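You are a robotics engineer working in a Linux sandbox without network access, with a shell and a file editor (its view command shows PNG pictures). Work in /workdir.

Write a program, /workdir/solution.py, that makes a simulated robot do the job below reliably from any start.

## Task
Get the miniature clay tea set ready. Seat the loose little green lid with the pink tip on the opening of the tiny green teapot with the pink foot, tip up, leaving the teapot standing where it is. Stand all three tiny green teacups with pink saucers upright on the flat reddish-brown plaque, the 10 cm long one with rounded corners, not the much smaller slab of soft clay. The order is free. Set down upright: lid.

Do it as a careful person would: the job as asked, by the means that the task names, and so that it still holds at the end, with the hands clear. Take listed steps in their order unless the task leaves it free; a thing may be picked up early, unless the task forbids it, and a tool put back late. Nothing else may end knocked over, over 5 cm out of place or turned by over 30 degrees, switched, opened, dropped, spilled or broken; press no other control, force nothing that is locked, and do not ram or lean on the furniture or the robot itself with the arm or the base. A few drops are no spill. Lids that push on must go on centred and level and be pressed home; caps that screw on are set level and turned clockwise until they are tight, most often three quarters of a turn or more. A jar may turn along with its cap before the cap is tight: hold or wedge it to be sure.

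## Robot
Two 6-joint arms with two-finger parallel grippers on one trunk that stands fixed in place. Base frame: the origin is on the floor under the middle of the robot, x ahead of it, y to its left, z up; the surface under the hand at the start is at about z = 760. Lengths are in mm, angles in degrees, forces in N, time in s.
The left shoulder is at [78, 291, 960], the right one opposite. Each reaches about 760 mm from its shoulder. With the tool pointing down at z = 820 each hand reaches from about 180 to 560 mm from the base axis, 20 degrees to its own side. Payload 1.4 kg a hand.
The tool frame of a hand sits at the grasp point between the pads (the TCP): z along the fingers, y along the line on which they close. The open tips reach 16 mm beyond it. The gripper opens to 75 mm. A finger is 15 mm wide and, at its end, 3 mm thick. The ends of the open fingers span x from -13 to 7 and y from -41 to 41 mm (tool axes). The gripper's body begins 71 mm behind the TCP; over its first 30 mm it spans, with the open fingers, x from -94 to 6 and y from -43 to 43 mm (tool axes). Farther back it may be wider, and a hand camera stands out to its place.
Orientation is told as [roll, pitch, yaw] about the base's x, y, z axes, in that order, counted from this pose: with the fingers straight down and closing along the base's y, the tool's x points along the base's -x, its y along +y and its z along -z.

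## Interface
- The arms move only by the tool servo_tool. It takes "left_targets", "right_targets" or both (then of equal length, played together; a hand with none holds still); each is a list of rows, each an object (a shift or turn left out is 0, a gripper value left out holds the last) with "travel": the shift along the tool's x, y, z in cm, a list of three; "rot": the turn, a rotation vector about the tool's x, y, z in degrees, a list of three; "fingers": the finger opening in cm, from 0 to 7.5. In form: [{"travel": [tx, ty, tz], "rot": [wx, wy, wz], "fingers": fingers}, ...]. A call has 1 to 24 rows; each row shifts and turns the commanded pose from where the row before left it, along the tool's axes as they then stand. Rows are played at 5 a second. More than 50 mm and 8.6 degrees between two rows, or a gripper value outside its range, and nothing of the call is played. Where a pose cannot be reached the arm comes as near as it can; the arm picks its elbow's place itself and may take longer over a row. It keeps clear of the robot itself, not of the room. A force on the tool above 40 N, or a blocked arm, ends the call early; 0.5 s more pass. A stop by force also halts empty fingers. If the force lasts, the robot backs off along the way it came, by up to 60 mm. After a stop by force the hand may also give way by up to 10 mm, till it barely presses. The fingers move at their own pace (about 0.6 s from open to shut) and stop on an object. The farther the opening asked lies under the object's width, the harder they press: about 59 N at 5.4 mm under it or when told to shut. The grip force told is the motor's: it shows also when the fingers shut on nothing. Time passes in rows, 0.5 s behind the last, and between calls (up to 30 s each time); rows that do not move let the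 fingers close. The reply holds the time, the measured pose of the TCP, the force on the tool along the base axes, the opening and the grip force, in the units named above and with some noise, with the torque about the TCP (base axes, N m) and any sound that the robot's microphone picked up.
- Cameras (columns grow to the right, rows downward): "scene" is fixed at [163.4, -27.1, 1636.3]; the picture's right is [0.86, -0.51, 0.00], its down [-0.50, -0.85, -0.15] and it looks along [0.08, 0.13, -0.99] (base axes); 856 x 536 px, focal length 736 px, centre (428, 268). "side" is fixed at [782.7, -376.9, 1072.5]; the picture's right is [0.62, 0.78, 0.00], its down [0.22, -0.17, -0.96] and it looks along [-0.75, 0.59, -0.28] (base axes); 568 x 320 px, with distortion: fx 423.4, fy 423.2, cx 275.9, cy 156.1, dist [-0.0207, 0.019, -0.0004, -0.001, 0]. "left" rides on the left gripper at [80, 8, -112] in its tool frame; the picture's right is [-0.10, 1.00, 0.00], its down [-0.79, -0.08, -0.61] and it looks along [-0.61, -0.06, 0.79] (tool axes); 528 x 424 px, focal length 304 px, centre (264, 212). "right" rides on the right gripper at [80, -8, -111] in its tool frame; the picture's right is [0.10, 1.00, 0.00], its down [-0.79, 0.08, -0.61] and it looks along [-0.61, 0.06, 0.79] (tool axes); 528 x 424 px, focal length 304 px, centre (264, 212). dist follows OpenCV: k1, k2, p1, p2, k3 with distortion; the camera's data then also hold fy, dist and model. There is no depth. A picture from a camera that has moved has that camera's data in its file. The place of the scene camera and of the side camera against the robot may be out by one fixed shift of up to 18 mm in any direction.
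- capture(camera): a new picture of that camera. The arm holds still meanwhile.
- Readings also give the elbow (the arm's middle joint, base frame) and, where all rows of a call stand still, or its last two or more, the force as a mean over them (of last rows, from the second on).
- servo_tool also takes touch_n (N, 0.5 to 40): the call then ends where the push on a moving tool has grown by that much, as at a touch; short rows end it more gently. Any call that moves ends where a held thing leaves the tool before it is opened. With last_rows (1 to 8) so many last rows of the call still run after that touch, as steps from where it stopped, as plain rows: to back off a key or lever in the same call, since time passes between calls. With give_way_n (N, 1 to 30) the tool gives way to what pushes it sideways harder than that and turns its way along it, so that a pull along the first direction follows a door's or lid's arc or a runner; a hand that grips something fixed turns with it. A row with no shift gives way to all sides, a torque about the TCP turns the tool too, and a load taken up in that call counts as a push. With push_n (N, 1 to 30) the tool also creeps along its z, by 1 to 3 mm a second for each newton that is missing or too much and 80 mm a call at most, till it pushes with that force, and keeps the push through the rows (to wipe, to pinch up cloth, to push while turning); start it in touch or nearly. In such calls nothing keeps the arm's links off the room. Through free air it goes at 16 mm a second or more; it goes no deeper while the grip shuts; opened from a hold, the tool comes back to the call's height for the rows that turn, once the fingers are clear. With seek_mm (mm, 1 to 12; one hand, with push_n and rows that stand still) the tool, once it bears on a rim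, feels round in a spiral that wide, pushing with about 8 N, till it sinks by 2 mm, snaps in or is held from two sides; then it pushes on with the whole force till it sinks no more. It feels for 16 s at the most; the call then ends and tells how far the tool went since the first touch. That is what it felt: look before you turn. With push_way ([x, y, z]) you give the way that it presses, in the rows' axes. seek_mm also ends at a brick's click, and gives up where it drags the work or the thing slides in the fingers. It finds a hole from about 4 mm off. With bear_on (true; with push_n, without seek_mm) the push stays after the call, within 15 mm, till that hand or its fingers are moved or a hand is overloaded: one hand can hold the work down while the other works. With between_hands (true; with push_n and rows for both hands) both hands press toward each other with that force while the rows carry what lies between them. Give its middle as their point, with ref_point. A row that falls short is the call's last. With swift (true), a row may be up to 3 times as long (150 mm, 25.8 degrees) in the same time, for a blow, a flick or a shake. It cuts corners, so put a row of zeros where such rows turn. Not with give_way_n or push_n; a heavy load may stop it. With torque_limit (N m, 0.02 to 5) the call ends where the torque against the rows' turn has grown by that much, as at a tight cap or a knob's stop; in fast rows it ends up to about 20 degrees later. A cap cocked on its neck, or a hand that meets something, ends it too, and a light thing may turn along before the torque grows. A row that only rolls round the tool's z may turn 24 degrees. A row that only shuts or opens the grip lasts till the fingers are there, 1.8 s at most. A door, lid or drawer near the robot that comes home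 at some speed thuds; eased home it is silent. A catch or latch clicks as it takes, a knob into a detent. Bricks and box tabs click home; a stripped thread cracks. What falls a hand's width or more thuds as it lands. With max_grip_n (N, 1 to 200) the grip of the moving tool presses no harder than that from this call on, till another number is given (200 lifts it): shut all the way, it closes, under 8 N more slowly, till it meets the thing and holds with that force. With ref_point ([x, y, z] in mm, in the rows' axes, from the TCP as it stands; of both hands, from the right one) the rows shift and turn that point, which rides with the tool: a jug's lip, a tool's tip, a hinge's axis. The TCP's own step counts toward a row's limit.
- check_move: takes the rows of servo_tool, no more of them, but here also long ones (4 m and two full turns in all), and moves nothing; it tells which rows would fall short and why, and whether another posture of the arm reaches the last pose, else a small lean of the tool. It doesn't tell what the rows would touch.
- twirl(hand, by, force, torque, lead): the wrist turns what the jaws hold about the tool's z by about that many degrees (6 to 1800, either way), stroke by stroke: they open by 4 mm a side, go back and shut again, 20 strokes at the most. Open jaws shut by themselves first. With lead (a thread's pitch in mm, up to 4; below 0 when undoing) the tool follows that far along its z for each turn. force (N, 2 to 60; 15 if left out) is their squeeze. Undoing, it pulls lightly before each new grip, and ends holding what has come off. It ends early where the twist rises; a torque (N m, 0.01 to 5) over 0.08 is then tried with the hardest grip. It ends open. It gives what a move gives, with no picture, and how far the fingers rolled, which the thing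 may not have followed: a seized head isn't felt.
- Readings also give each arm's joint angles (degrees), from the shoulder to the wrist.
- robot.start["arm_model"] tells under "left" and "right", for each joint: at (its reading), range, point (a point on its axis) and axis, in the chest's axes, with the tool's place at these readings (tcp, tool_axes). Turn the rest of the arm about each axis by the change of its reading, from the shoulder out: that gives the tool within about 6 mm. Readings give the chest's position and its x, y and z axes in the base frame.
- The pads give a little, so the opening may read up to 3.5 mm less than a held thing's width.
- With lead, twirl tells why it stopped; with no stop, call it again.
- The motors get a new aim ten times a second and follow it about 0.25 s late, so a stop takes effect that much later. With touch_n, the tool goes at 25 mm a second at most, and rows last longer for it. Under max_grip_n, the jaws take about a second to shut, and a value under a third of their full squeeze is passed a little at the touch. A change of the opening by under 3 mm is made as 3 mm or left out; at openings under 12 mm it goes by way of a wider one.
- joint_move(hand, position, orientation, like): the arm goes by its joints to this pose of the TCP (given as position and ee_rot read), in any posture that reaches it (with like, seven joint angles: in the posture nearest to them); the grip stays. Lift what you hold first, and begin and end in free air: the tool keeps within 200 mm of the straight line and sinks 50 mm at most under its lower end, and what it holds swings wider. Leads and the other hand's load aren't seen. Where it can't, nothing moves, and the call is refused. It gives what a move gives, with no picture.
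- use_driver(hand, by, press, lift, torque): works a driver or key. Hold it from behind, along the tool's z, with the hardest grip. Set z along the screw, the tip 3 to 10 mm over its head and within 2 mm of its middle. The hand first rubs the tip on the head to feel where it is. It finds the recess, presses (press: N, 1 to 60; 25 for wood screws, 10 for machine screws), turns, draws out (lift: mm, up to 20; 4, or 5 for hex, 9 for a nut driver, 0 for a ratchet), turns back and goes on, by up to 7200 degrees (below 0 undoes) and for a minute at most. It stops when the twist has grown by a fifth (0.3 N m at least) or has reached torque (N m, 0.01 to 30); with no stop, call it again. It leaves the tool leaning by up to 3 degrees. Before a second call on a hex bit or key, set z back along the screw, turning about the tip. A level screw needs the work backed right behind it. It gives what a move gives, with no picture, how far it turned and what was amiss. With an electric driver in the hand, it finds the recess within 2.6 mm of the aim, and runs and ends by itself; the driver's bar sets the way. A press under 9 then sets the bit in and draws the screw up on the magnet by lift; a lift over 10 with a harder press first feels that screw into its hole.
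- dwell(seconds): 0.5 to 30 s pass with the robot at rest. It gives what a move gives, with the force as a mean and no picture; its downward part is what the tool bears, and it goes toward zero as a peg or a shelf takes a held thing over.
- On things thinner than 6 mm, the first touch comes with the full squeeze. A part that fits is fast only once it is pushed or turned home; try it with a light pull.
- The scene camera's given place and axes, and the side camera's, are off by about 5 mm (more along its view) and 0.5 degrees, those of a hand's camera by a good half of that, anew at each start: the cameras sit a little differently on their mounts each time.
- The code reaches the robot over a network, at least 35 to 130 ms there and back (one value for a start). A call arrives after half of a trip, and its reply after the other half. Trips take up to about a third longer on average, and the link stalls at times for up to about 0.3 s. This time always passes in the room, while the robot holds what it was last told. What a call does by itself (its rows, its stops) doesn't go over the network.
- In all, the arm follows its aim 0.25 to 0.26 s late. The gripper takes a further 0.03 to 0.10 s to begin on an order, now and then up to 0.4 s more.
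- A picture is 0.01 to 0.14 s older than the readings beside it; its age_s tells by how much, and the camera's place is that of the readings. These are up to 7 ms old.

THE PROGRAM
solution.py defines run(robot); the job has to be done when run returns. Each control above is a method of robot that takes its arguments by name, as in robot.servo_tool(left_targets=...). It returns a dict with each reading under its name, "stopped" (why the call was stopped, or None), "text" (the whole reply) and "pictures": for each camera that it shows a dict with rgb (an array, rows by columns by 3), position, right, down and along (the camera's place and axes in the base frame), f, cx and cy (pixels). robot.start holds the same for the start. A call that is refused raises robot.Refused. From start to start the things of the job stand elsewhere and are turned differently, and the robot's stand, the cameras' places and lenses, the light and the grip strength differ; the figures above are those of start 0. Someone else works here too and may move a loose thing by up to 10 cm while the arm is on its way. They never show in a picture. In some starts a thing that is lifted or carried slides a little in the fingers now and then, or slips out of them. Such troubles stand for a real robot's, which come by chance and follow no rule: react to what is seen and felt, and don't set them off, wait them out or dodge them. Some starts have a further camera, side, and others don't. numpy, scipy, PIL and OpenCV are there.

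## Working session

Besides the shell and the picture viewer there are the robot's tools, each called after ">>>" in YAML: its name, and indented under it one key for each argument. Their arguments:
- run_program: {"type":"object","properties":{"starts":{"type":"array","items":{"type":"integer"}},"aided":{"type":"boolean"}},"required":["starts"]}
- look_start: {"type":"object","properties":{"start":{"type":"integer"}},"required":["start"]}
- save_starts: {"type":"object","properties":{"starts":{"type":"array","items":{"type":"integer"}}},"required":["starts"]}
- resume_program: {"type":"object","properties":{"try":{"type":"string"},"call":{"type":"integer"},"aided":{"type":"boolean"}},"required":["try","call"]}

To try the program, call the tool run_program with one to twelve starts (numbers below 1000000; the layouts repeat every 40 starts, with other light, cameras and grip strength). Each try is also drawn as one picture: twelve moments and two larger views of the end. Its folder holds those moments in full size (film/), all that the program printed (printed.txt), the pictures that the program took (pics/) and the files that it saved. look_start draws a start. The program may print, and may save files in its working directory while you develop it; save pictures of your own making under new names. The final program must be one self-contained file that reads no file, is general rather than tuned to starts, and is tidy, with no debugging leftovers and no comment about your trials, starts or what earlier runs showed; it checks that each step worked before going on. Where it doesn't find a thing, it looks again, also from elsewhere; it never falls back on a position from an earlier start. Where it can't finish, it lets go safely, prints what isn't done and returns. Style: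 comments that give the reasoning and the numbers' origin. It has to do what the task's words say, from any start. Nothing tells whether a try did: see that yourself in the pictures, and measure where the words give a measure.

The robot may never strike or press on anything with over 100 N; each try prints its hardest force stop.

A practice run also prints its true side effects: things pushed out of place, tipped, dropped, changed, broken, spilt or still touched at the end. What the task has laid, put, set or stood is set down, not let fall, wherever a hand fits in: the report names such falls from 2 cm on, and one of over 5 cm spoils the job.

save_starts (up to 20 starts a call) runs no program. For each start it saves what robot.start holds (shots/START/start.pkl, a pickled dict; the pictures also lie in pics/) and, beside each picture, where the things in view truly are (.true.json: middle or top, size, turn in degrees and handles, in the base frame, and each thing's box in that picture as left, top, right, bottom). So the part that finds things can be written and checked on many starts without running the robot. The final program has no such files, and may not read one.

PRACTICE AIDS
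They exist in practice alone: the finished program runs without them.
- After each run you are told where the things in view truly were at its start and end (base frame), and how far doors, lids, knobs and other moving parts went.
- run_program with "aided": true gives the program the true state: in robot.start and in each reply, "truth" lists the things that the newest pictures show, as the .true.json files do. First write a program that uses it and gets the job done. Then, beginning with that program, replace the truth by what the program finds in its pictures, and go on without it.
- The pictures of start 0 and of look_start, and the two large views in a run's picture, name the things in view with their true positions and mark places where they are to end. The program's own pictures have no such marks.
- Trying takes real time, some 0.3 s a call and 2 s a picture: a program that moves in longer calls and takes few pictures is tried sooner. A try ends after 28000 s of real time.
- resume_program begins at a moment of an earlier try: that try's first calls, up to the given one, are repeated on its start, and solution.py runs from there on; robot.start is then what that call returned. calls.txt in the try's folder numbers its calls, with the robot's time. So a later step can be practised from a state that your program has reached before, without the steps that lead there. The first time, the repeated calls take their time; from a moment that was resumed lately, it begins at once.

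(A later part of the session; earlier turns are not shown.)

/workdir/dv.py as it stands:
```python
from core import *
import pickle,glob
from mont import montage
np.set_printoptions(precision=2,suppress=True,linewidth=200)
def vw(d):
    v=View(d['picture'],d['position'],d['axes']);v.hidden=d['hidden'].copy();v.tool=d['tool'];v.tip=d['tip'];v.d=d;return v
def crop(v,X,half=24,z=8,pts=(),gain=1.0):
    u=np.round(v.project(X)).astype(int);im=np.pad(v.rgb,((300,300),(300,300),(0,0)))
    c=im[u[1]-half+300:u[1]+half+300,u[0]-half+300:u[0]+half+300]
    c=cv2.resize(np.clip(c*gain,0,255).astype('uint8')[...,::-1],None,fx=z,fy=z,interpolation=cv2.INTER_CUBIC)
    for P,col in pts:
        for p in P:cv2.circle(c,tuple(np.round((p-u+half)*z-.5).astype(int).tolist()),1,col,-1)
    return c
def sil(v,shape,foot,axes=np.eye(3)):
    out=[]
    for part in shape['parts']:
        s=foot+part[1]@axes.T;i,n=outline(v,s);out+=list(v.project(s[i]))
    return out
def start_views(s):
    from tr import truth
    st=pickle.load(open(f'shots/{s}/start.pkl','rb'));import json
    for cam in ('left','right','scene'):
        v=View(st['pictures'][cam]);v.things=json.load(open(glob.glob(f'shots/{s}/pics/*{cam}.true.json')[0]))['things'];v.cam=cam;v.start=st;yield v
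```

```bash
cd /workdir && cat src/10_vision.py src/20_fit.py src/30_find.py
```

```text
from collections import namedtuple

import numpy as np
import cv2
from scipy.optimize import least_squares
from scipy.spatial.transform import Rotation

UP = np.array([0.0, 0.0, 1.0])
DOWN_POSE = np.diag([-1.0, 1.0, -1.0])


def turn(degrees):
    """Rotation matrix of a rotation vector in degrees."""
    return Rotation.from_rotvec(np.radians(degrees)).as_matrix()


def turn_of(matrix):
    return np.degrees(Rotation.from_matrix(matrix).as_rotvec())


def tool_axes(roll, pitch, yaw):
    return Rotation.from_euler('xyz', [roll, pitch, yaw], degrees=True).as_matrix() @ DOWN_POSE


def unit(v):
    return v / np.linalg.norm(v, axis=-1, keepdims=True)


def apart(a, b):
    """Distance seen from above."""
    return float(np.hypot(*(a - b)[:2]))


def bead(radius, height, half_width, half_height):
    """Profile (r, z) of a rounded rim that reaches out to radius at height."""
    t = np.radians(np.arange(-90, 91, 15))
    return np.c_[radius - half_width * (1 - np.cos(t)), height + half_height * np.sin(t)]


def lathe(profile, n=48):
    """Surface points of a profile (r, z) turned about the z axis."""
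    t = np.arange(n) * 2 * np.pi / n
    return np.array([(r * np.cos(a), r * np.sin(a), z) for r, z in profile for a in t])


def sample(image, uv):
    uv = np.asarray(uv, np.float32) - 0.5
    return cv2.remap(image, uv[..., 0], uv[..., 1], cv2.INTER_CUBIC, borderMode=cv2.BORDER_REPLICATE)


COLOURS = {
    'dark': lambda r, g, b: -(r + g + b) / 3,
    'olive': lambda r, g, b: g - b,
    'pink': lambda r, g, b: (r + b) / 2 - g,
    'not pink': lambda r, g, b: g - (r + b) / 2,
    'coral': lambda r, g, b: r - g - np.maximum(b - g, 0),
    'red': lambda r, g, b: r - (g + b) / 2,
    'is pink': lambda r, g, b: ((np.minimum(r, 1.5 * b) - g - 2 * np.maximum(b - r, 0)) / (r + 15)).clip(0, 1),
    'is olive': lambda r, g, b: ((g - b - np.maximum(r - g, 0)) / (np.maximum(r, g) + 15)).clip(0, 1),
    'tip': lambda r, g, b: ((r - g + np.minimum(b - g, 0) / 2) / (r + 15)).clip(0, 1),
    'plain': lambda r, g, b: (np.minimum(np.minimum(r, g), b) + 5) / np.maximum(np.maximum(r, g), b).clip(60),
    'wood': lambda r, g, b: (abs((g - b) / (r - b).clip(1) - 0.58) < 0.17) * (abs(b / (r + 1) - 0.52) < 0.2) * np.float32(1),
    'is red': lambda r, g, b: ((r - g - abs(g - b)) / (r + 15)).clip(0, 1),
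}


class View:
    def __init__(self, picture, position=None, axes=None):
        rgb = np.asarray(picture['rgb'], np.float32)
        some = rgb[::4, ::4].reshape(-1, 3)
        top = some.max(1)
        greyness = some.min(1) / (top + 1) * (top >= 0.9 * np.median(top))
        self.rgb = rgb * 150 / np.median(some[greyness >= min(0.68, np.percentile(greyness, 90))], axis=0)
        self.f = picture['f']
        self.centre = np.array([picture['cx'], picture['cy']], float)
        self.position = np.array(picture['position'], float) if position is None else position
        self.axes = np.array([picture[k] for k in ('right', 'down', 'along')], float) if axes is None else axes
        self.hidden = np.zeros(self.rgb.shape[:2], np.uint8)
        self._channels = {}

    def project(self, points):
        v = (np.asarray(points) - self.position) @ self.axes.T
        return self.centre + self.f * v[..., :2] / v[..., 2:]

    def ray(self, uv):
        v = (np.asarray(uv, float) - self.centre) / self.f
        return unit(np.concatenate([v, np.ones(v.shape[:-1] + (1,))], -1) @ self.axes)

    def at_height(self, uv, z):
        d = self.ray(uv)
        return self.position + d * (z - self.position[2]) / d[..., 2:]

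    def scale(self, point):
        return self.f / ((point - self.position) @ self.axes[2])

    def channel(self, name):
        if name == 'open' and name not in self._channels:
            bare = np.uint8((self.channel('plain') > 0.7) | (self.channel('wood') > 0))
            self._channels[name] = cv2.erode(cv2.medianBlur(bare, 3), np.ones((9, 9), np.uint8))
        if name not in self._channels:
            r, g, b = np.moveaxis(cv2.GaussianBlur(self.rgb, (0, 0), 0.5), 2, 0)
            self._channels[name] = np.ascontiguousarray(COLOURS[name](r, g, b))
            if name == 'plain':
                self._channels[name][self.hidden > 0] = 0
        return self._channels[name]

    def values(self, name, points):
        """A channel's values where these points show; 0 for those that are hidden or out of view."""
        uv = self.project(points)
        seen = is_clear(self.hidden, uv) & ((points - self.position) @ self.axes[2] > 0)
        x, y = np.where(seen, uv.T, 0).astype(int)
        return self.channel(name)[y, x] * seen

    def from_above(self, image, centre, half):
        """The image laid on the level plane through centre: 1 px a mm, x along the columns."""
        corners = np.array([(0, 0), (1, 0), (1, 1), (0, 1)]) * 20.0
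        uv = self.project(centre + np.c_[corners, np.zeros(4)]) - 0.5
        warp = cv2.getPerspectiveTransform(np.float32(corners + half), np.float32(uv))
        return cv2.warpPerspective(image, warp, (2 * half + 1,) * 2, flags=cv2.INTER_LINEAR | cv2.WARP_INVERSE_MAP)

    def cover(self, points, grow=2, mask=None):
        mask = self.hidden.copy() if mask is None else mask
        hull = cv2.convexHull(np.round((self.project(points) - 0.5) * 8).astype(np.int32))
        cv2.fillConvexPoly(mask, hull, 1, shift=3)
        cv2.polylines(mask, [hull], True, 1, 2 * grow, shift=3)
        return mask


def is_clear(mask, uv):
    x, y = np.floor(uv).astype(int).T
    inside = (x > 2) & (y > 2) & (x < mask.shape[1] - 3) & (y < mask.shape[0] - 3)
    return inside & (mask[np.where(inside, y, 0), np.where(inside, x, 0)] == 0)


def find_edges(image, uv, normals, reach):
    s = np.arange(-reach - 2, reach + 2.01, 0.25)
    values = sample(image, uv[:, None] + normals[:, None] * s[None, :, None])
    fall, s = values[:, :-4] - values[:, 4:], s[2:-2]
    best = (fall * (abs(s) <= reach)).argmax(1)
    strength = fall[np.arange(len(uv)), best]
    weight = np.maximum(fall - 0.5 * strength[:, None], 0) * (abs(s - s[best][:, None]) < 2)
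    shift = (weight * s).sum(1) / np.maximum(weight.sum(1), 1e-6)
    return uv + normals * shift[:, None], strength


def outline(view, points, n=48):
    t = (np.arange(n) + 0.5) * 2 * np.pi / n
    normals = np.c_[np.cos(t), np.sin(t)]
    return (view.project(points) @ normals.T).argmax(0), normals


def rounded_slab(length, width, corner, profile):
    """Points [perimeter, profile, 3] of a rounded rectangle; profile holds (outward, z) pairs."""
    a, b = length / 2 - corner, width / 2 - corner
    path = []
    for k, (sx, sy) in enumerate(((1, 1), (-1, 1), (-1, -1), (1, -1))):
        for t in np.radians(k * 90 + np.array([11, 34, 56, 79])):
            path.append((sx * a, sy * b, np.cos(t), np.sin(t)))
        normal = ((0, 1), (-1, 0), (0, -1), (1, 0))[k]
        for s in np.linspace(1, -1, 10 if k % 2 else 16):
            path.append((sx * a, sy * b * s, *normal) if k % 2 else (sx * a * s, sy * b, *normal))
    return np.array([[(x + nx * (corner + r), y + ny * (corner + r), z) for r, z in profile]
                     for x, y, nx, ny in path])


LID = dict(parts=[('olive', lathe(np.r_[bead(3.4, 0.6, 0.6, 0.6), bead(5.85, 4.6, 2.8, 2.05), bead(4.45, 7.9, 2.5, 1.65)]), None)],
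           anchor=4.6)
LID_TIP = 11.0
MOUTH_HEIGHT = 21.7
POT_BODY = lathe(np.r_[bead(8.2, 14.5, 4, 8), [(8.2, 21.1)]], 16)
POT = dict(parts=[('pink', lathe(bead(11.77, 3.6, 2.5, 2.5)), POT_BODY),
                  ('coral', lathe(bead(8.03, MOUTH_HEIGHT, 1.3, 1.3)), None)], anchor=MOUTH_HEIGHT)
MOUTH = dict(parts=[('dark', lathe([(4.02, MOUTH_HEIGHT)]), None)], anchor=MOUTH_HEIGHT)
SEAT = MOUTH_HEIGHT - 2.55
SEATED_LID = LID['parts'][0][1] + SEAT * UP
CLOSED_POT = dict(parts=[('pink', POT['parts'][0][1], np.r_[POT_BODY, SEATED_LID]), ('coral', POT['parts'][1][1], SEATED_LID)],
                  anchor=MOUTH_HEIGHT)
CUP_RIM = 9.5
CUP = dict(parts=[('not pink', lathe([(3.25, CUP_RIM)]), None)], anchor=CUP_RIM)
PLAQUE = dict(points=rounded_slab(100, 70, 12, bead(0, 3, 1.5, 3)), channel='red')


def contours(view, shape, foot):
    """For each part of a shape that is in sight: its channel, its outline's points about the foot, their normals."""
    for k, (channel, surface, blocker) in enumerate(shape['parts']):
        if 'imprint' in shape:
            points, normals = shape['imprint'][k]
        else:
            index, normals = outline(view, foot + surface)
            points = surface[index]
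        ok = is_clear(view.hidden if blocker is None else view.cover(foot + blocker), view.project(foot + points))
        yield view.channel(channel), points[ok], normals[ok]


def trace(view, shape, foot, reach):
    """For each part the points whose edge is found, those edges and their normals; and how many points were sought."""
    marks, sought = [], 0
    for image, points, normals in contours(view, shape, foot):
        sought += len(points)
        edges, ok = view.project(foot + points), np.zeros(len(points), bool)
        if len(points):
            edges, strength = find_edges(image, edges, normals, reach)
            ok = strength > max(2.5, 0.3 * np.percentile(strength, 75))
        marks.append((points[ok], edges[ok], normals[ok]))
    return marks, sought


def align(view, shape, foot, reach):
    """Shifts a shape by whole pixels, up to reach, to where its outline lies on the most edges."""
    shifts = np.mgrid[-reach:reach + 1, -reach:reach + 1].reshape(2, -1).T
    score = -1e-3 * np.linalg.norm(shifts, axis=1)
    for image, points, normals in contours(view, shape, foot):
        if len(points):
            uv = view.project(foot + points) + shifts[:, None]
            score += np.tanh((sample(image, uv - normals) - sample(image, uv + normals)) / 20).sum(1)
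    return foot + shifts[score.argmax()] @ view.axes[:2] / view.scale(foot + shape['anchor'] * UP)


def fit_round(view, shape, foot, fixed_range=False, search=7):
    """Fits a turned body's outline.  Returns its foot and the share of the outline that agrees."""
    start = foot = align(view, shape, foot, search)
    along = unit(foot + shape['anchor'] * UP - view.position)
    stiffness = 30.0 if fixed_range else 0.03
    for reach in (3, 2, 1.5):
        marks, seen = trace(view, shape, foot, reach)
        points, edges, normals = map(np.concatenate, zip(*marks))
        if len(points) < 10:
            return start, 0.0

        def misfit(x):
            return np.r_[((view.project(x + points) - edges) * normals).sum(1), stiffness * (x - start) @ along]

        result = least_squares(misfit, foot, loss='soft_l1' if reach > 2 else 'cauchy', f_scale=0.4)
        foot = result.x
    return foot, (abs(result.fun[:-1]) < 0.7).sum() / seen


def imprint(view, shape, foot):
    """The shape with its outline as this picture shows it, lumps and all."""
    marks = []
    for points, edges, normals in trace(view, shape, foot, 2)[0]:
        shift = (edges - view.project(foot + points)) @ view.axes[:2]
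        marks.append((points + shift / view.scale(foot + points)[:, None], normals))
    return dict(shape, imprint=marks)


def spot(view, channel, point, reach, radius):
    """Centre (px) and strength of the best round spot of that radius within reach (mm) of a point."""
    scale, uv = view.scale(point), view.project(point)
    s = np.arange(-reach - 4 * radius, reach + 4 * radius + 0.01, 0.2)
    grid = np.stack(np.meshgrid(s, s), -1)
    patch = sample(view.channel(channel), uv + grid * scale)
    score = cv2.GaussianBlur(patch, (0, 0), 3 * radius) - cv2.GaussianBlur(patch, (0, 0), 7 * radius)
    score[np.linalg.norm(grid, axis=2) > reach] = 0
    best = grid.reshape(-1, 2)[score.argmax()]
    weight = np.maximum(score - 0.6 * score.max(), 1e-9) * (np.linalg.norm(grid - best, axis=2) < 1.5 * radius)
    return uv + scale * (grid * weight[..., None]).sum((0, 1)) / weight.sum(), score.max()


def fit_slab(view, shape, centre, yaw, tilt_weight=0.3):
    """Fits a rounded slab.  Returns centre, yaw, the turn that tilts it, and the share that agrees."""
    def axes(x):
        return turn([x[4], x[5], 0]) @ turn([0, 0, x[3]])

    x = np.r_[centre, yaw, 0, 0]
    count = len(shape['points'])
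    for reach in (8, 5, 3, 2):
        uv = view.project(x[:3] + shape['points'] @ axes(x).T)
        middle = uv.mean(1)
        tangent = np.roll(middle, -1, 0) - np.roll(middle, 1, 0)
        normals = unit(np.c_[-tangent[:, 1], tangent[:, 0]])
        index = (uv * normals[:, None]).sum(2).argmax(1)
        points, uv = shape['points'][np.arange(count), index], uv[np.arange(count), index]
        found, strength = find_edges(view.channel(shape['channel']), uv, normals, reach)
        ok = is_clear(view.hidden, uv) & (strength > 2)
        if ok.sum() < 20:
            return centre, yaw, np.eye(3), 0.0

        def misfit(y):
            error = ((view.project(y[:3] + points @ axes(y).T) - found) * normals).sum(1)
            return np.r_[error[ok], 0.02 * (y[:3] - centre), tilt_weight * y[4:]]

        result = least_squares(misfit, x, loss='soft_l1' if reach > 3 else 'cauchy', f_scale=0.5)
        x = result.x
    return x[:3], x[3], turn([x[4], x[5], 0]), (abs(result.fun[:-5]) < 0.8).sum() / count


def finger_outline(width):
    points, tangents, signs = [], [], []
    edges = (((6.5, 2.7, 16), (6.5, 5.5, 0), 0.15, 1, 8, 1), ((6.5, 0, 16), (6.5, 2.7, 16), 0.35, 0.65, 3, 1),
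             ((6.5, 0, 16), (-4.2, 0, 16), 0.3, 0.85, 4, -1), ((-4.2, 0, 16), (-13.3, 0, 6), 0.15, 1, 5, -1))
    for side in (1, -1):
        for a, b, first, last, n, outward in edges:
            a, b = [(np.array(v) + [0, width / 2, 0]) * [1, side, 1] for v in (a, b)]
            points += [a + s * (b - a) for s in np.linspace(first, last, n)]
            tangents += [unit(b - a)] * n
            signs += [side * outward] * n
    return np.array(points), np.array(tangents), np.array(signs)


def fit_mount(picture, axes, told, width):
    """Place of the hand's camera in the tool frame, from the outline of the open fingertips."""
    view = View(picture, told, axes)
    points, tangents, signs = finger_outline(width)
    uv = view.project(points)
    t = view.project(points + tangents) - uv
    normals = unit(np.c_[t[:, 1], -t[:, 0]]) * signs[:, None]
    dark = view.channel('dark')
    shifts = np.mgrid[-16:17, -16:17].reshape(2, -1).T
    trial = uv + shifts[:, None]
    score = np.log((10 - sample(dark, trial + 1.5 * normals)) / (10 - sample(dark, trial - 1.5 * normals)))
    place = told - shifts[score.clip(-0.3, 0.4).sum(1).argmax()] @ axes[:2] / view.scale(points[0])
    for reach in (4, 2, 1.5):
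        found, strength = find_edges(dark, view.project(points - place + told), normals, reach)

        def misfit(x):
            error = ((view.project(points - x + told) - found) * normals).sum(1)
            return np.r_[error * (strength > 4), 0.05 * (x - told)]

        result = least_squares(misfit, place, loss='soft_l1' if reach > 2 else 'cauchy', f_scale=0.25)
        place = result.x
    return place, np.mean((abs(result.fun[:-3]) < 0.5) & (strength > 4))


def level(view, foot, height, floor):
    """Slides a thing along the line of sight to its point at that height until it stands on the floor."""
    return view.at_height(view.project(foot + height * UP), floor + height) - height * UP


CUES = {
    'pot': (('is red', 22, 7, 45, 0.1, 0.22), ('is pink', 22, 6, 75, 0.28, 0.15), ('is olive', 21, 2, 50, 0.02, 0.1), ('is pink', 4, 10, 75, 0.2, 0.4),
            ('is pink', 4, 19, 90, 0.25, 0.1)),
    'cup': (('is pink', 9.5, 4.6, 15, 0.13, 0.28), ('is pink', 2, 6.3, 85, 0.2, 0.38), ('is pink', 9.5, 1, 30, 0.45, 0.25),
            ('is pink', 7, 16, 85, 0.3, 0.15)),
    'lid': (('is olive', 6, 3.7, 35, 0.08, 0.2), ('tip', 11, 0.7, 50, 0.08, 0.24), ('plain', 5, 10, 7, 0.5, 0.7),
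            ('plain', 5, 14, 20, 0.5, 0.7)),
}


Thing = namedtuple('Thing', 'kind score foot')


def circle(centre, radius, n=36):
    t = np.arange(n) * 2 * np.pi / n
    return centre + radius * np.c_[np.cos(t), np.sin(t), np.zeros(n)]


def find_things(view, centre, half):
    """The upright things within half (mm) of centre, best first."""
    found = []
    for kind, cues in CUES.items():
        y, x = np.mgrid[20:2 * half + 21, 20:2 * half + 21].reshape(2, -1)
        score, spare = np.ones(len(x)), np.zeros(len(x))
        for channel, height, radius, percent, none, full in cues:
            above = view.from_above(view.channel(channel), centre + height * UP, half + 20)
            dx, dy, _ = np.round(circle(0, radius, 16)).astype(int).T
            values = np.sort(above[y[:, None] + dy, x[:, None] + dx])[:, round(percent * 0.15)]
            mark = (values - none) / (full - none)
            score, spare = score * mark.clip(0, 1), spare + mark
            x, y, score, spare = [a[score > 0.7] for a in (x, y, score, spare)]
        score = score * (1 + 0.02 * spare)
        for k in np.argsort(-score)[:(score > 0.85).sum()]:
            foot = centre + [x[k] - half - 20, y[k] - half - 20, 0]
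            if all(apart(foot, other.foot) > (30 if kind == 'pot' else 12) for other in found if other.kind == kind):
                found.append(Thing(kind, score[k], foot))
    return sorted(found, key=lambda thing: -thing.score)


def is_on_red(view, foot):
    return np.median(view.values('is red', circle(foot + 5 * UP, 13))) > 0.17


def handle_direction(view, foot):
    """Where a cup's handle points, in degrees.  If it does not show, it is behind the cup."""
    ring = np.mean([view.values('olive', circle(foot + 6.5 * UP, r)) for r in (7.5, 8.5, 9.5)], 0)
    peak = ring - np.maximum(np.roll(ring, 3), np.roll(ring, -3))
    return 10.0 * peak.argmax() if peak.max() > 8 else np.degrees(np.arctan2(*(foot - view.position)[1::-1]))


def rectangles(mask, centre):
    """For each patch of a mask that is laid out about centre: the middle, length, width and direction of
    the rectangle round it, and the share of it that the patch fills."""
    mask = cv2.morphologyEx(np.uint8(mask), cv2.MORPH_OPEN, np.ones((5, 5), np.uint8))
    for contour in cv2.findContours(mask, cv2.RETR_EXTERNAL, cv2.CHAIN_APPROX_SIMPLE)[0]:
        (x, y), (a, b), angle = cv2.minAreaRect(contour)
        middle = centre + [x - len(mask) // 2, y - len(mask) // 2, 0]
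        yield middle, max(a, b), min(a, b), angle + (90 if a < b else 0), cv2.contourArea(contour) / max(a * b, 1)


def find_plaque(view, centre, half):
    """Middle of the plaque's underside and the direction of its long side, or None."""
    red = view.from_above(view.channel('is red'), centre + 5 * UP, half) > 0.17
    for middle, length, width, yaw, fill in rectangles(red, centre):
        if abs(length - 100) < 15 and abs(width - 70) < 12 and fill > 0.8:
            return middle, yaw
    return None


def nearest_wall(view, foot):
    """The outward normal of the tray's wall next to a point, and how far outside the tray the point lies."""
    wood = cv2.medianBlur(np.uint8(view.from_above(view.channel('wood'), foot + 8 * UP, 130) > 0.5), 5)
    walls = [(np.zeros(3), np.inf)]
    for middle, length, width, yaw, _ in rectangles(wood, foot):
        if width > 30:
            axes = turn([0, 0, yaw])
            local = ((foot - middle) @ axes)[:2]
            gaps = abs(local) - (length / 2, width / 2)
            walls.append((axes[:, gaps.argmax()] * np.sign(local[gaps.argmax()]), gaps.max()))
    return min(walls, key=lambda wall: wall[1])


def bare_spot(view, channel, least, wanted, room):
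    """The point nearest to wanted, at its height, round which a channel is above least for that far; or None."""
    bare = cv2.medianBlur(np.uint8(view.channel(channel) > least), 3) & (view.hidden == 0)
    clear = cv2.distanceTransform(view.from_above(bare, wanted, 100), cv2.DIST_L2, 5)[20:-20, 20:-20]
    shifts = np.argwhere(clear > room)[:, ::-1] - 80
    return wanted + np.r_[shifts[np.hypot(*shifts.T).argmin()], 0] if len(shifts) else None
```

```bash
cd /workdir && ls runs/024_start70 && cat runs/024_start70/dbg.txt | cut -c1-150 && cat runs/024_start70/printed.txt | tail -20
```

```text
calls.txt
dbg.txt
film
film.png
log.pkl
pics
printed.txt
solution.py
  2     5 calibrated right [-1.68  0.15  0.  ] 0.97
  7    19 calibrated left [ 1.7  -0.55  0.  ] 1.00
 11    28 plan 2 1 8.96 16 -15.00 0.00
 12    30 plan 1 1 13.23 16 -15.00 -7.50
 14    42 touch [ 1.63 -0.37 -0.24] 3.30 10.61
 16    47 straddle 0 [ 2.6  -0.84  4.49] 3.65
 16    54 straddle 1 [-1.47  1.47  2.56] 3.11
 17    54 straddle 1 [-1.53  0.39  2.96] 3.44
 17    56 shut 10.50 [-2.19  0.98  2.36]
 18    63    tilt teapot lid [601.0, 293.0, 808.0] 13
 19    63 slide [ 1.83 -0.66] 19.07 9.90
 19    66    tilt teapot lid [595.0, 301.0, 792.0] 13
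 20    66 slide [ 1.48 -0.81] 16.02 9.90
 20    70    tilt teapot lid [589.0, 301.0, 789.0] 13
 21    70 slide [ 1.74 -0.59] 16.00 9.90
 21    70 stroke 0 [0.29 2.18] [3.56 2.03 0.  ] 5.59 [583.91 297.92 763.4 ]
 21    74    tilt teapot lid [586.0, 298.0, 788.0] 13
 22    74 slide [ 1.48 -0.46] 16.29 9.90
 22    74 stroke 1 [0. 0.] [ 0.6  -0.82 -1.16] 1.95 [584.19 297.93 763.4 ]
 22    75    tilt teapot lid [587.0, 298.0, 788.0] 13
 22    75 pushed -1.53 [-0.89  0.1   3.34]
 23    81 sits 0.48
 24    84 placed 0
 24    84 plan 2 -1 6.38 20 30.00 52.50
 26    94 plan 1 -1 4.98 20 37.50 52.50
 26    94 cup [520.34 -33.54 760.  ] 230.00 [ 1.   -0.06 -0.  ] -32.01
 27   104 touch [3.   2.64 2.43] 6 12.93
 27   106 floor 1.33
 29   118 straddle 0 [ 2.27 -0.22  7.59] 6.93
 29   120 shut 9.40 [2.26 0.35 8.74]
 30   125 spot [ -8.88  -9.51 -18.97]
 30   133 touch [0.73 2.03 2.29] 4.25 10.34
 31   141 placed 1
 31   141 plan 2 -1 5.15 20 30.00 52.50
 32   144 plan 1 -1 7.06 20 -22.50 52.50
 32   144 cup [516.79 -64.61 760.  ] 300.00 [-0.07 -1.   -0.  ] -23.39
 33   155 touch [0.56 2.45 2.97] 6 13.93
 33   156 floor 1.63
 35   168 straddle 0 [ 4.68 -0.26  7.19] 5.45
 35   174 straddle 1 [-1.68 -0.95  5.6 ] 6.08
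 36   174 straddle 1 [-0.68 -0.43  5.45] 5.64
 36   177 shut 10.30 [-2.15 -0.38  5.8 ]
 37   182 spot [-12.91 -11.26 -31.05]
 37   190 touch [2.89 2.95 3.84] 5.20 11.79
 38   198 placed 2
 38   198 plan 2 -1 9.88 25 30.00 52.50
 39   201 plan 1 -1 13.20 30 45.00 52.50
 39   201 cup [562.33 -10.31 760.  ] 260.00 [0. 0. 0.] inf
 40   211 touch [0.64 1.94 3.3 ] 6 11.80
 40   212 floor 1.91
 42   220 straddle 0 [ 3.77  5.53 11.22] 7.24
 42   229 straddle 1 [-0.74  1.1   6.6 ] 6.46
 43   229 straddle 1 [-2.81  1.18  6.31] 7.04
 43   238 straddle 2 [-0.13  0.86  6.72] 6.41
 44   238 straddle 2 [-2.73  1.23  6.18] 6.88
 45   248 straddle 3 [-2.34  0.74  6.15] 6.89
 45   250 shut 1.90 [-3.32  0.77  6.88]
 45   252 SETBACK the grip is 1.9 mm wide
 46   258 placed 2
 46   258 plan 2 -1 11.72 30 30.00 52.50
 48   262 plan 1 -1 18.88 30 30.00 52.50
 48   262 cup [603.11 -23.31 760.  ] 190.00 [ 0.  1. -0.] 94.00
 49   271 touch [-0.02  1.82  4.  ] 3.16 9.73
 49   272 floor 1.81
 51   279 straddle 0 [-0.57 -1.07  2.42] 3.02
 51   284 straddle 1 [ 5.65  2.96 15.49] 11.62
 51   293 straddle 2 [-0.16  0.58  5.69] 5.60
 52   293 straddle 2 [0.7  0.43 5.43] 4.93
 52   295 shut 9.70 [-1.28  0.31  5.07]
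 53   301 spot [ -6.75  -2.78 -17.33]
 53   310 touch [2.9  4.87 2.22] 6 12.99
 54   317 placed 3
lid True cups True
54 pictures; the grip is 1.9 mm wide
```

View /workdir/runs/024_start70/film.png

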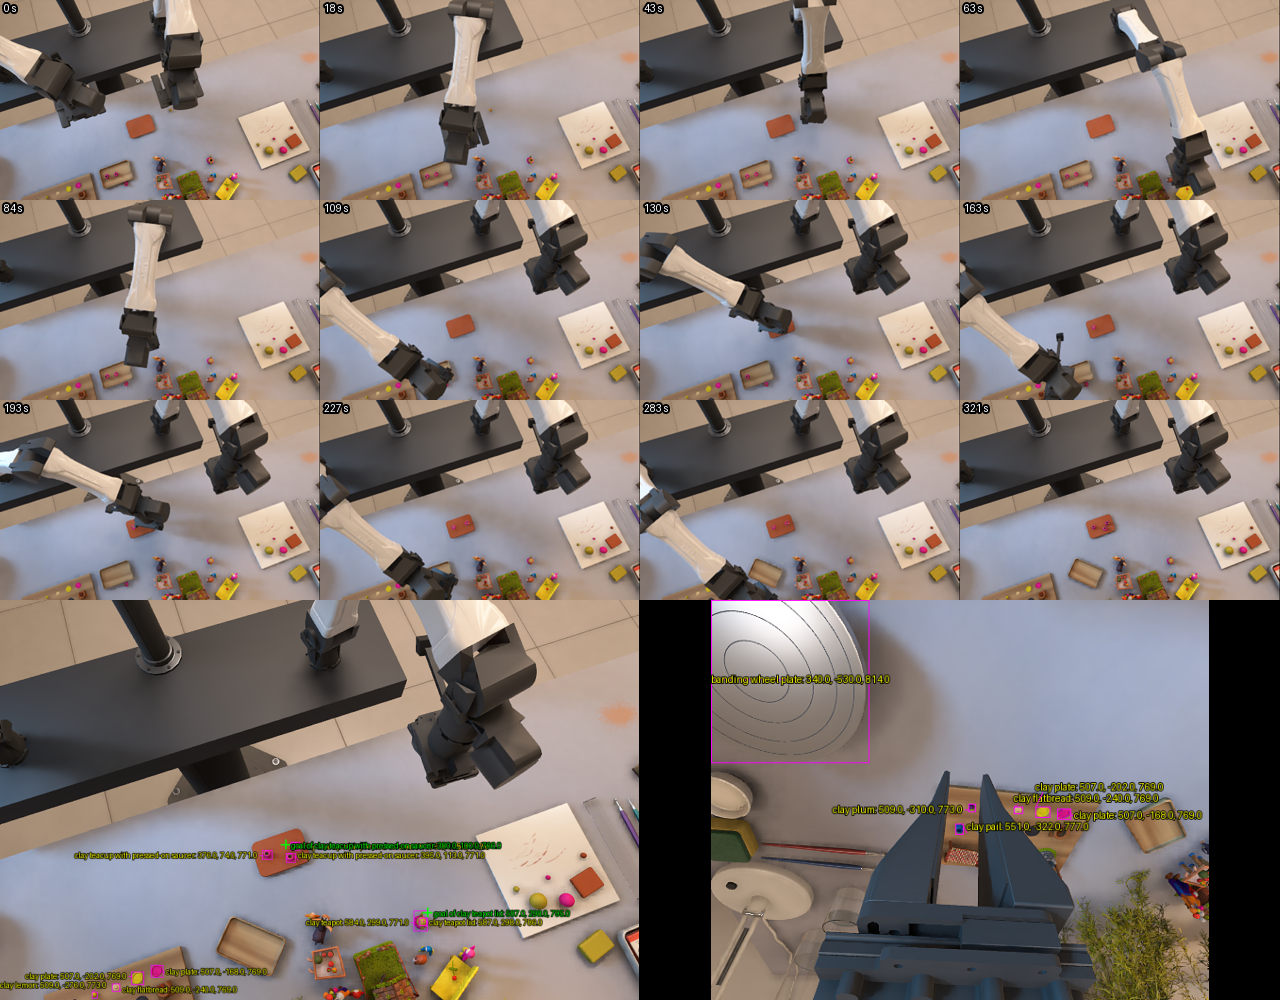

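```bash
cd /workdir && python -c "
import pickle,numpy as np
L=pickle.load(open('runs/024_start70/log.pkl','rb'))
last={}
for i,l in enumerate(L):
    for t in l['truth']:
        if 'tray' in t['name'] or 'teacup' in t['name']:
            k=t['name']; s=(t['centre'],t.get('turn'),t.get('tilt'))
            if last.get(k)!=s: print(i,l['tag'],k,s); last[k]=s
print(L[30]['truth'][0])
"; cat pics.py
```

```text
0 calibrate clay teacup with pressed-on saucer ([512.0, -68.0, 770.0], None, 0)
0 calibrate clay teacup with pressed-on saucer ([515.0, -36.0, 769.0], None, 0)
0 calibrate clay teacup with pressed-on saucer ([558.0, -13.0, 765.0], None, 0)
0 calibrate small wooden tray ([515.0, -35.0, 764.0], None, 0)
1 calibrate clay teacup with pressed-on saucer ([512.0, -68.0, 770.0], None, 0)
1 calibrate clay teacup with pressed-on saucer ([515.0, -36.0, 769.0], None, 0)
1 calibrate clay teacup with pressed-on saucer ([558.0, -13.0, 765.0], None, 0)
2 visit clay teacup with pressed-on saucer ([512.0, -68.0, 770.0], None, 0)
2 visit clay teacup with pressed-on saucer ([515.0, -36.0, 769.0], None, 0)
2 visit clay teacup with pressed-on saucer ([558.0, -13.0, 765.0], None, 0)
3 visit clay teacup with pressed-on saucer ([512.0, -68.0, 770.0], None, 0)
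3 visit clay teacup with pressed-on saucer ([515.0, -36.0, 769.0], None, 0)
3 visit clay teacup with pressed-on saucer ([558.0, -13.0, 765.0], None, 0)
4 visit clay teacup with pressed-on saucer ([512.0, -68.0, 770.0], None, 0)
4 visit clay teacup with pressed-on saucer ([515.0, -36.0, 769.0], None, 0)
4 visit clay teacup with pressed-on saucer ([558.0, -13.0, 765.0], None, 0)
5 calibrate clay teacup with pressed-on saucer ([512.0, -68.0, 770.0], None, 0)
5 calibrate clay teacup with pressed-on saucer ([515.0, -36.0, 769.0], None, 0)
5 calibrate clay teacup with pressed-on saucer ([558.0, -13.0, 765.0], None, 0)
6 calibrate clay teacup with pressed-on saucer ([512.0, -68.0, 770.0], None, 0)
6 calibrate clay teacup with pressed-on saucer ([515.0, -36.0, 769.0], None, 0)
6 calibrate clay teacup with pressed-on saucer ([558.0, -13.0, 765.0], None, 0)
7 visit clay teacup with pressed-on saucer ([512.0, -68.0, 770.0], None, 0)
7 visit clay teacup with pressed-on saucer ([515.0, -36.0, 769.0], None, 0)
7 visit clay teacup with pressed-on saucer ([558.0, -13.0, 765.0], None, 0)
8 visit clay teacup with pressed-on saucer ([512.0, -68.0, 770.0], None, 0)
8 visit clay teacup with pressed-on saucer ([515.0, -36.0, 769.0], None, 0)
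8 visit clay teacup with pressed-on saucer ([558.0, -13.0, 765.0], None, 0)
9 visit clay teacup with pressed-on saucer ([512.0, -68.0, 770.0], None, 0)
9 visit clay teacup with pressed-on saucer ([515.0, -36.0, 769.0], None, 0)
9 visit clay teacup with pressed-on saucer ([558.0, -13.0, 765.0], None, 0)
10 observe clay teacup with pressed-on saucer ([512.0, -68.0, 770.0], None, 0)
10 observe clay teacup with pressed-on saucer ([515.0, -36.0, 769.0], None, 0)
10 observe clay teacup with pressed-on saucer ([558.0, -13.0, 765.0], None, 0)
11 observe clay teacup with pressed-on saucer ([512.0, -68.0, 770.0], None, 0)
11 observe clay teacup with pressed-on saucer ([515.0, -36.0, 769.0], None, 0)
11 observe clay teacup with pressed-on saucer ([558.0, -13.0, 765.0], None, 0)
12 close_look clay teacup with pressed-on saucer ([512.0, -68.0, 770.0], None, 0)
12 close_look clay teacup with pressed-on saucer ([515.0, -36.0, 769.0], None, 0)
12 close_look clay teacup with pressed-on saucer ([558.0, -13.0, 765.0], None, 0)
13 close_look clay teacup with pressed-on saucer ([512.0, -68.0, 770.0], None, 0)
13 close_look clay teacup with pressed-on saucer ([515.0, -36.0, 769.0], None, 0)
13 close_look clay teacup with pressed-on saucer ([558.0, -13.0, 765.0], None, 0)
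14 pick_lid clay teacup with pressed-on saucer ([512.0, -68.0, 770.0], None, 0)
14 pick_lid clay teacup with pressed-on saucer ([515.0, -36.0, 769.0], None, 0)
14 pick_lid clay teacup with pressed-on saucer ([558.0, -13.0, 765.0], None, 0)
15 straddle clay teacup with pressed-on saucer ([512.0, -68.0, 770.0], None, 0)
15 straddle clay teacup with pressed-on saucer ([515.0, -36.0, 769.0], None, 0)
15 straddle clay teacup with pressed-on saucer ([558.0, -13.0, 765.0], None, 0)
16 straddle clay teacup with pressed-on saucer ([512.0, -68.0, 770.0], None, 0)
16 straddle clay teacup with pressed-on saucer ([515.0, -36.0, 769.0], None, 0)
16 straddle clay teacup with pressed-on saucer ([558.0, -13.0, 765.0], None, 0)
17 pick_lid clay teacup with pressed-on saucer ([512.0, -68.0, 770.0], None, 0)
17 pick_lid clay teacup with pressed-on saucer ([515.0, -36.0, 769.0], None, 0)
17 pick_lid clay teacup with pressed-on saucer ([558.0, -13.0, 765.0], None, 0)
18 look_past_lid clay teacup with pressed-on saucer ([512.0, -68.0, 770.0], None, 0)
18 look_past_lid clay teacup with pressed-on saucer ([515.0, -36.0, 769.0], None, 0)
18 look_past_lid clay teacup with pressed-on saucer ([558.0, -13.0, 765.0], None, 0)
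19 look_past_lid clay teacup with pressed-on saucer ([512.0, -68.0, 770.0], None, 0)
19 look_past_lid clay teacup with pressed-on saucer ([515.0, -36.0, 769.0], None, 0)
19 look_past_lid clay teacup with pressed-on saucer ([558.0, -13.0, 765.0], None, 0)
20 look_past_lid clay teacup with pressed-on saucer ([512.0, -68.0, 770.0], None, 0)
20 look_past_lid clay teacup with pressed-on saucer ([515.0, -36.0, 769.0], None, 0)
20 look_past_lid clay teacup with pressed-on saucer ([558.0, -13.0, 765.0], None, 0)
21 look_past_lid clay teacup with pressed-on saucer ([512.0, -68.0, 770.0], None, 0)
21 look_past_lid clay teacup with pressed-on saucer ([515.0, -36.0, 769.0], None, 0)
21 look_past_lid clay teacup with pressed-on saucer ([558.0, -13.0, 765.0], None, 0)
22 observe clay teacup with pressed-on saucer ([512.0, -68.0, 770.0], None, 0)
22 observe clay teacup with pressed-on saucer ([515.0, -36.0, 769.0], None, 0)
22 observe clay teacup with pressed-on saucer ([558.0, -13.0, 765.0], None, 0)
23 observe clay teacup with pressed-on saucer ([512.0, -68.0, 770.0], None, 0)
23 observe clay teacup with pressed-on saucer ([515.0, -36.0, 769.0], None, 0)
23 observe clay teacup with pressed-on saucer ([558.0, -13.0, 765.0], None, 0)
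24 observe clay teacup with pressed-on saucer ([512.0, -68.0, 770.0], None, 0)
24 observe clay teacup with pressed-on saucer ([515.0, -36.0, 769.0], None, 0)
24 observe clay teacup with pressed-on saucer ([558.0, -13.0, 765.0], None, 0)
25 observe clay teacup with pressed-on saucer ([512.0, -68.0, 770.0], None, 0)
25 observe clay teacup with pressed-on saucer ([515.0, -36.0, 769.0], None, 0)
25 observe clay teacup with pressed-on saucer ([558.0, -13.0, 765.0], None, 0)
26 close_look clay teacup with pressed-on saucer ([512.0, -68.0, 770.0], None, 0)
26 close_look clay teacup with pressed-on saucer ([515.0, -36.0, 769.0], None, 0)
26 close_look clay teacup with pressed-on saucer ([558.0, -13.0, 765.0], None, 0)
27 close_look clay teacup with pressed-on saucer ([514.0, -67.0, 770.0], None, 0)
27 close_look clay teacup with pressed-on saucer ([517.0, -35.0, 769.0], None, 0)
27 close_look clay teacup with pressed-on saucer ([560.0, -13.0, 765.0], None, 0)
27 close_look small wooden tray ([517.0, -34.0, 764.0], None, 0)
28 straddle clay teacup with pressed-on saucer ([514.0, -67.0, 770.0], None, 0)
28 straddle clay teacup with pressed-on saucer ([517.0, -35.0, 769.0], None, 0)
28 straddle clay teacup with pressed-on saucer ([560.0, -13.0, 765.0], None, 0)
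29 move_cup clay teacup with pressed-on saucer ([514.0, -67.0, 770.0], None, 0)
29 move_cup clay teacup with pressed-on saucer ([385.0, 80.0, 787.0], None, 2)
29 move_cup clay teacup with pressed-on saucer ([560.0, -13.0, 765.0], None, 0)
30 observe clay teacup with pressed-on saucer ([514.0, -67.0, 770.0], None, 0)
30 observe clay teacup with pressed-on saucer ([376.0, 74.0, 771.0], None, 0)
30 observe clay teacup with pressed-on saucer ([560.0, -13.0, 765.0], None, 0)
31 observe clay teacup with pressed-on saucer ([514.0, -67.0, 770.0], None, 0)
31 observe clay teacup with pressed-on saucer ([376.0, 74.0, 771.0], None, 0)
31 observe clay teacup with pressed-on saucer ([560.0, -13.0, 765.0], None, 0)
32 close_look clay teacup with pressed-on saucer ([514.0, -67.0, 770.0], None, 0)
32 close_look clay teacup with pressed-on saucer ([376.0, 74.0, 771.0], None, 0)
32 close_look clay teacup with pressed-on saucer ([560.0, -13.0, 765.0], None, 0)
33 close_look clay teacup with pressed-on saucer ([514.0, -67.0, 770.0], None, 0)
33 close_look clay teacup with pressed-on saucer ([376.0, 74.0, 771.0], None, 0)
33 close_look clay teacup with pressed-on saucer ([560.0, -13.0, 765.0], None, 0)
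34 straddle clay teacup with pressed-on saucer ([514.0, -67.0, 770.0], None, 0)
34 straddle clay teacup with pressed-on saucer ([376.0, 74.0, 771.0], None, 0)
34 straddle clay teacup with pressed-on saucer ([560.0, -13.0, 765.0], None, 0)
35 straddle clay teacup with pressed-on saucer ([514.0, -67.0, 770.0], None, 0)
35 straddle clay teacup with pressed-on saucer ([376.0, 74.0, 771.0], None, 0)
35 straddle clay teacup with pressed-on saucer ([560.0, -13.0, 765.0], None, 0)
36 move_cup clay teacup with pressed-on saucer ([390.0, 136.0, 799.0], None, 2)
36 move_cup clay teacup with pressed-on saucer ([376.0, 74.0, 771.0], None, 0)
36 move_cup clay teacup with pressed-on saucer ([560.0, -13.0, 765.0], None, 0)
37 observe clay teacup with pressed-on saucer ([379.0, 128.0, 772.0], None, 0)
37 observe clay teacup with pressed-on saucer ([376.0, 74.0, 771.0], None, 0)
37 observe clay teacup with pressed-on saucer ([560.0, -13.0, 765.0], None, 0)
38 observe clay teacup with pressed-on saucer ([379.0, 128.0, 772.0], None, 0)
38 observe clay teacup with pressed-on saucer ([376.0, 74.0, 771.0], None, 0)
38 observe clay teacup with pressed-on saucer ([560.0, -13.0, 765.0], None, 0)
39 close_look clay teacup with pressed-on saucer ([379.0, 128.0, 772.0], None, 0)
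39 close_look clay teacup with pressed-on saucer ([376.0, 74.0, 771.0], None, 0)
39 close_look clay teacup with pressed-on saucer ([560.0, -13.0, 765.0], None, 0)
40 close_look clay teacup with pressed-on saucer ([379.0, 128.0, 772.0], None, 0)
40 close_look clay teacup with pressed-on saucer ([376.0, 74.0, 771.0], None, 0)
40 close_look clay teacup with pressed-on saucer ([560.0, -13.0, 765.0], None, 0)
41 straddle clay teacup with pressed-on saucer ([379.0, 128.0, 772.0], None, 0)
41 straddle clay teacup with pressed-on saucer ([376.0, 74.0, 771.0], None, 0)
41 straddle clay teacup with pressed-on saucer ([560.0, -13.0, 765.0], None, 0)
42 straddle clay teacup with pressed-on saucer ([379.0, 128.0, 772.0], None, 0)
42 straddle clay teacup with pressed-on saucer ([376.0, 74.0, 771.0], None, 0)
42 straddle clay teacup with pressed-on saucer ([563.0, -13.0, 765.0], None, 0)
42 straddle small wooden tray ([520.0, -33.0, 764.0], None, 0)
43 straddle clay teacup with pressed-on saucer ([379.0, 128.0, 772.0], None, 0)
43 straddle clay teacup with pressed-on saucer ([376.0, 74.0, 771.0], None, 0)
43 straddle clay teacup with pressed-on saucer ([566.0, -13.0, 765.0], None, 0)
43 straddle small wooden tray ([523.0, -32.0, 764.0], None, 0)
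44 straddle clay teacup with pressed-on saucer ([379.0, 128.0, 772.0], None, 0)
44 straddle clay teacup with pressed-on saucer ([376.0, 74.0, 771.0], None, 0)
44 straddle clay teacup with pressed-on saucer ([569.0, -13.0, 765.0], None, 0)
44 straddle small wooden tray ([525.0, -32.0, 764.0], None, 0)
45 observe clay teacup with pressed-on saucer ([379.0, 128.0, 772.0], None, 0)
45 observe clay teacup with pressed-on saucer ([376.0, 74.0, 771.0], None, 0)
45 observe clay teacup with pressed-on saucer ([600.0, -25.0, 765.0], None, 0)
45 observe small wooden tray ([522.0, -3.0, 764.0], None, 0)
46 observe clay teacup with pressed-on saucer ([379.0, 128.0, 772.0], None, 0)
46 observe clay teacup with pressed-on saucer ([376.0, 74.0, 771.0], None, 0)
46 observe clay teacup with pressed-on saucer ([600.0, -25.0, 765.0], None, 0)
47 observe clay teacup with pressed-on saucer ([379.0, 128.0, 772.0], None, 0)
47 observe clay teacup with pressed-on saucer ([376.0, 74.0, 771.0], None, 0)
47 observe clay teacup with pressed-on saucer ([600.0, -25.0, 765.0], None, 0)
48 close_look clay teacup with pressed-on saucer ([379.0, 128.0, 772.0], None, 0)
48 close_look clay teacup with pressed-on saucer ([376.0, 74.0, 771.0], None, 0)
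48 close_look clay teacup with pressed-on saucer ([600.0, -25.0, 765.0], None, 0)
49 close_look clay teacup with pressed-on saucer ([379.0, 128.0, 772.0], None, 0)
49 close_look clay teacup with pressed-on saucer ([376.0, 74.0, 771.0], None, 0)
49 close_look clay teacup with pressed-on saucer ([600.0, -25.0, 765.0], None, 0)
50 straddle clay teacup with pressed-on saucer ([379.0, 128.0, 772.0], None, 0)
50 straddle clay teacup with pressed-on saucer ([376.0, 74.0, 771.0], None, 0)
50 straddle clay teacup with pressed-on saucer ([600.0, -25.0, 765.0], None, 0)
51 straddle clay teacup with pressed-on saucer ([379.0, 128.0, 772.0], None, 0)
51 straddle clay teacup with pressed-on saucer ([376.0, 74.0, 771.0], None, 0)
51 straddle clay teacup with pressed-on saucer ([600.0, -25.0, 765.0], None, 0)
52 move_cup clay teacup with pressed-on saucer ([379.0, 128.0, 772.0], None, 0)
52 move_cup clay teacup with pressed-on saucer ([376.0, 74.0, 771.0], None, 0)
52 move_cup clay teacup with pressed-on saucer ([400.0, 110.0, 785.0], None, 2)
53 observe clay teacup with pressed-on saucer ([379.0, 128.0, 772.0], None, 0)
53 observe clay teacup with pressed-on saucer ([376.0, 74.0, 771.0], None, 0)
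53 observe clay teacup with pressed-on saucer ([395.0, 113.0, 771.0], None, 0)
{'name': 'clay teapot lid', 'centre': [587.0, 298.0, 786.0], 'size': [12.0, 12.0, 13.0], 'yaw': 173.0, 'tilt': 0, 'foot_top_z': [779.0, 792.0]}
from dv import *
import sys
# usage: pics.py half  run:idx,idx run:idx ...
half=int(sys.argv[1]);ims=[];lab=[]
for a in sys.argv[2:]:
    r,I=a.split(':');L=pickle.load(open(glob.glob(f'runs/{r[:3]}_start{r[4:]}/log.pkl')[0],'rb'))
    for i in eval('['+I.replace('-',',*range(',0)+']'):
        d=L[i];v=vw(d)
        ims.append(cv2.resize(crop(v,v.tip+[0,0,-5],half,4,gain=1.3),(200,200),interpolation=cv2.INTER_AREA) if half else cv2.resize(v.rgb.clip(0,255).astype('uint8')[...,::-1],(330,265)));lab.append(f"{r[4:]}.{i} {d['tag'][:9]}")
montage(ims,min(len(ims),8 if half else 4),'v/a.png',lab)
```

```bash
cd /workdir && python pics.py 0 024_70:38,39,40,41,42,44,45,46
```

```text
(no output)
```

View /workdir/v/a.png

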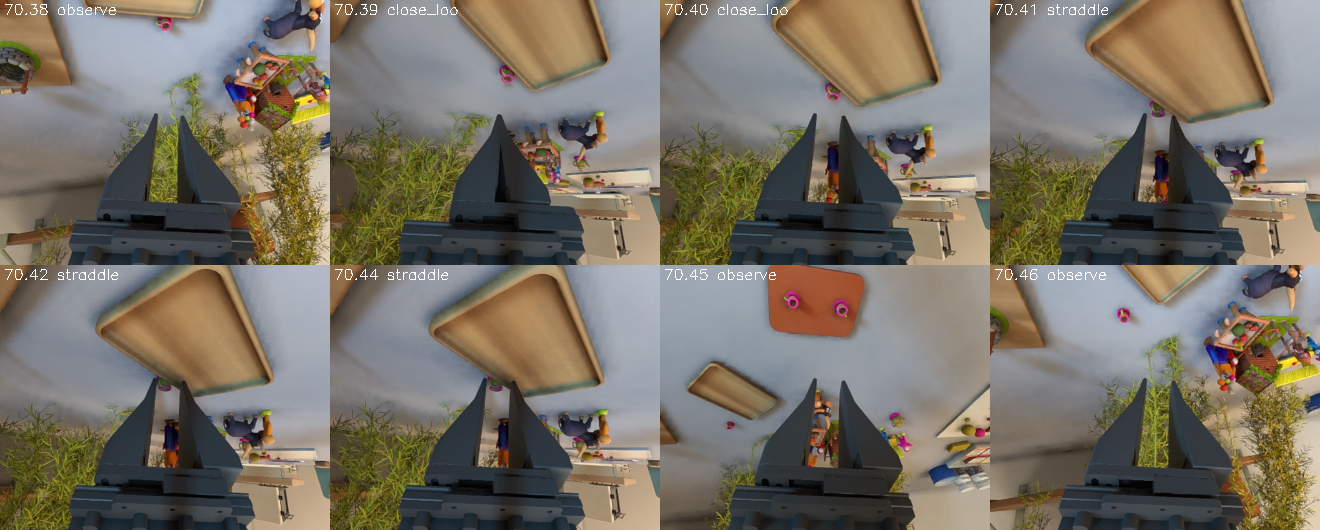

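```bash
cd /workdir && grep -v "teacup" runs/024_start44/dbg.txt | cut -c1-150 | head -60; python pics.py 22 024_44:15,16,17,18,19,20,21,22,23,24,25,26,27,28,29,30
```

```text
  2     5 calibrated right [0.33 2.9  0.  ] 0.97
  7    19 calibrated left [1.77 1.81 0.  ] 1.00
 11    28 plan 2 1 7.62 16 0.00 -15.00
 12    30 plan 1 1 12.50 -4 -22.50 105.00
 14    43 touch [ 2.07 -1.15 -5.29] 5.10 10.51
 16    51 straddle 0 [2.61 0.47 3.22] 3.32
 16    56 straddle 1 [-0.06 -0.18  3.65] 3.65
 16    60 straddle 2 [-0.48 -0.06  3.45] 3.43
 17    60 straddle 2 [-0.14  0.37  3.55] 3.54
 17    62 shut 10.60 [-0.62 -0.09  3.45]
 19    69 slide [ 0.22 -0.07] 35.48 10.60
 20    72 slide [ 0.16 -0.11] 35.95 10.60
 21    76 slide [ 0.2  -0.09] 36.12 10.60
 21    76 stroke 0 [-2.13 -0.57] [0.89 1.08 0.  ] 8.17 [566.77 157.45 766.23]
 22    80 slide [ 0.18 -0.1 ] 36.03 10.60
 22    80 stroke 1 [0. 0.] [-0.73 -0.14 -1.67] 4.39 [566.71 157.89 766.23]
 22    81 pushed -1.44 [-0.43 -0.01  3.52]
 22    83    tilt teapot lid [565.0, 166.0, 787.0] 28
 22    85    tilt teapot lid [565.0, 166.0, 787.0] 27
 23    89 sits 2.19
 24    90 sits 2.19
 25    92 sits 2.28
 26    93 sits 2.18
 27    96 placed 0
 27    96 plan 2 -1 2.92 12 22.50 45.00
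 29   106 plan 1 -1 2.88 12 37.50 45.00
 29   106 cup [524.72 -77.31 760.  ] 230.00 [ 1. -0. -0.] -34.00
 30   116 touch [2.9  0.55 3.94] 6 12.10
 30   116 floor 3.94
 32   127 straddle 0 [0.34 4.35 5.14] 4.47
 32   136 straddle 1 [ 1.47 -1.01  5.93] 5.77
 33   136 straddle 1 [1.59 0.69 5.97] 5.56
 33   138 shut 9.30 [2.05 0.07 5.64]
 34   143 spot [ -9.32 -10.53 -20.88]
 34   151 touch [1.38 2.33 4.  ] 6 12.12
 35   158 placed 1
 35   158 plan 2 -1 1.98 12 30.00 45.00
 36   161 plan 1 -1 3.37 16 30.00 45.00
 36   161 cup [509.06 -38.66 760.  ] 50.00 [-1.    0.03  0.  ] -17.16
 37   170 touch [3.11 0.64 4.94] 6 13.29
 37   172 floor 4.39
 39   179 straddle 0 [ 3.13  6.09 11.15] 9.34
 39   187 straddle 1 [ 1.01 -2.51  6.2 ] 6.30
 39   192 straddle 2 [ 0.37 -0.3   6.19] 6.14
 40   192 straddle 2 [0.3  0.69 6.32] 6.13
 40   195 shut 9.30 [0.57 0.41 6.2 ]
 41   199 spot [-10.66 -10.88 -30.17]
 41   206 touch [0.75 2.04 5.06] 3.62 10.81
 42   212 placed 2
 42   212 plan 2 -1 1.58 12 22.50 52.50
 43   216 plan 1 -1 2.89 12 67.50 60.00
 43   216 cup [ 507.89 -118.14  760.  ] 280.00 [-0. -1. -0.] -21.00
 44   226 touch [1.58 0.57 3.82] 6 11.98
 44   227 floor 3.46
 46   240 straddle 0 [1.43 4.07 5.72] 4.73
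 46   246 straddle 1 [ 0.94 -1.79  4.78] 5.04
 47   246 straddle 1 [ 2.83 -0.57  4.81] 4.62
 47   251 straddle 2 [ 2.89 -0.49  6.48] 6.26
 48   257 straddle 3 [ 0.09 -0.15  4.45] 4.47
 48   259 shut 9.90 [ 0.83 -0.54  4.48]
```

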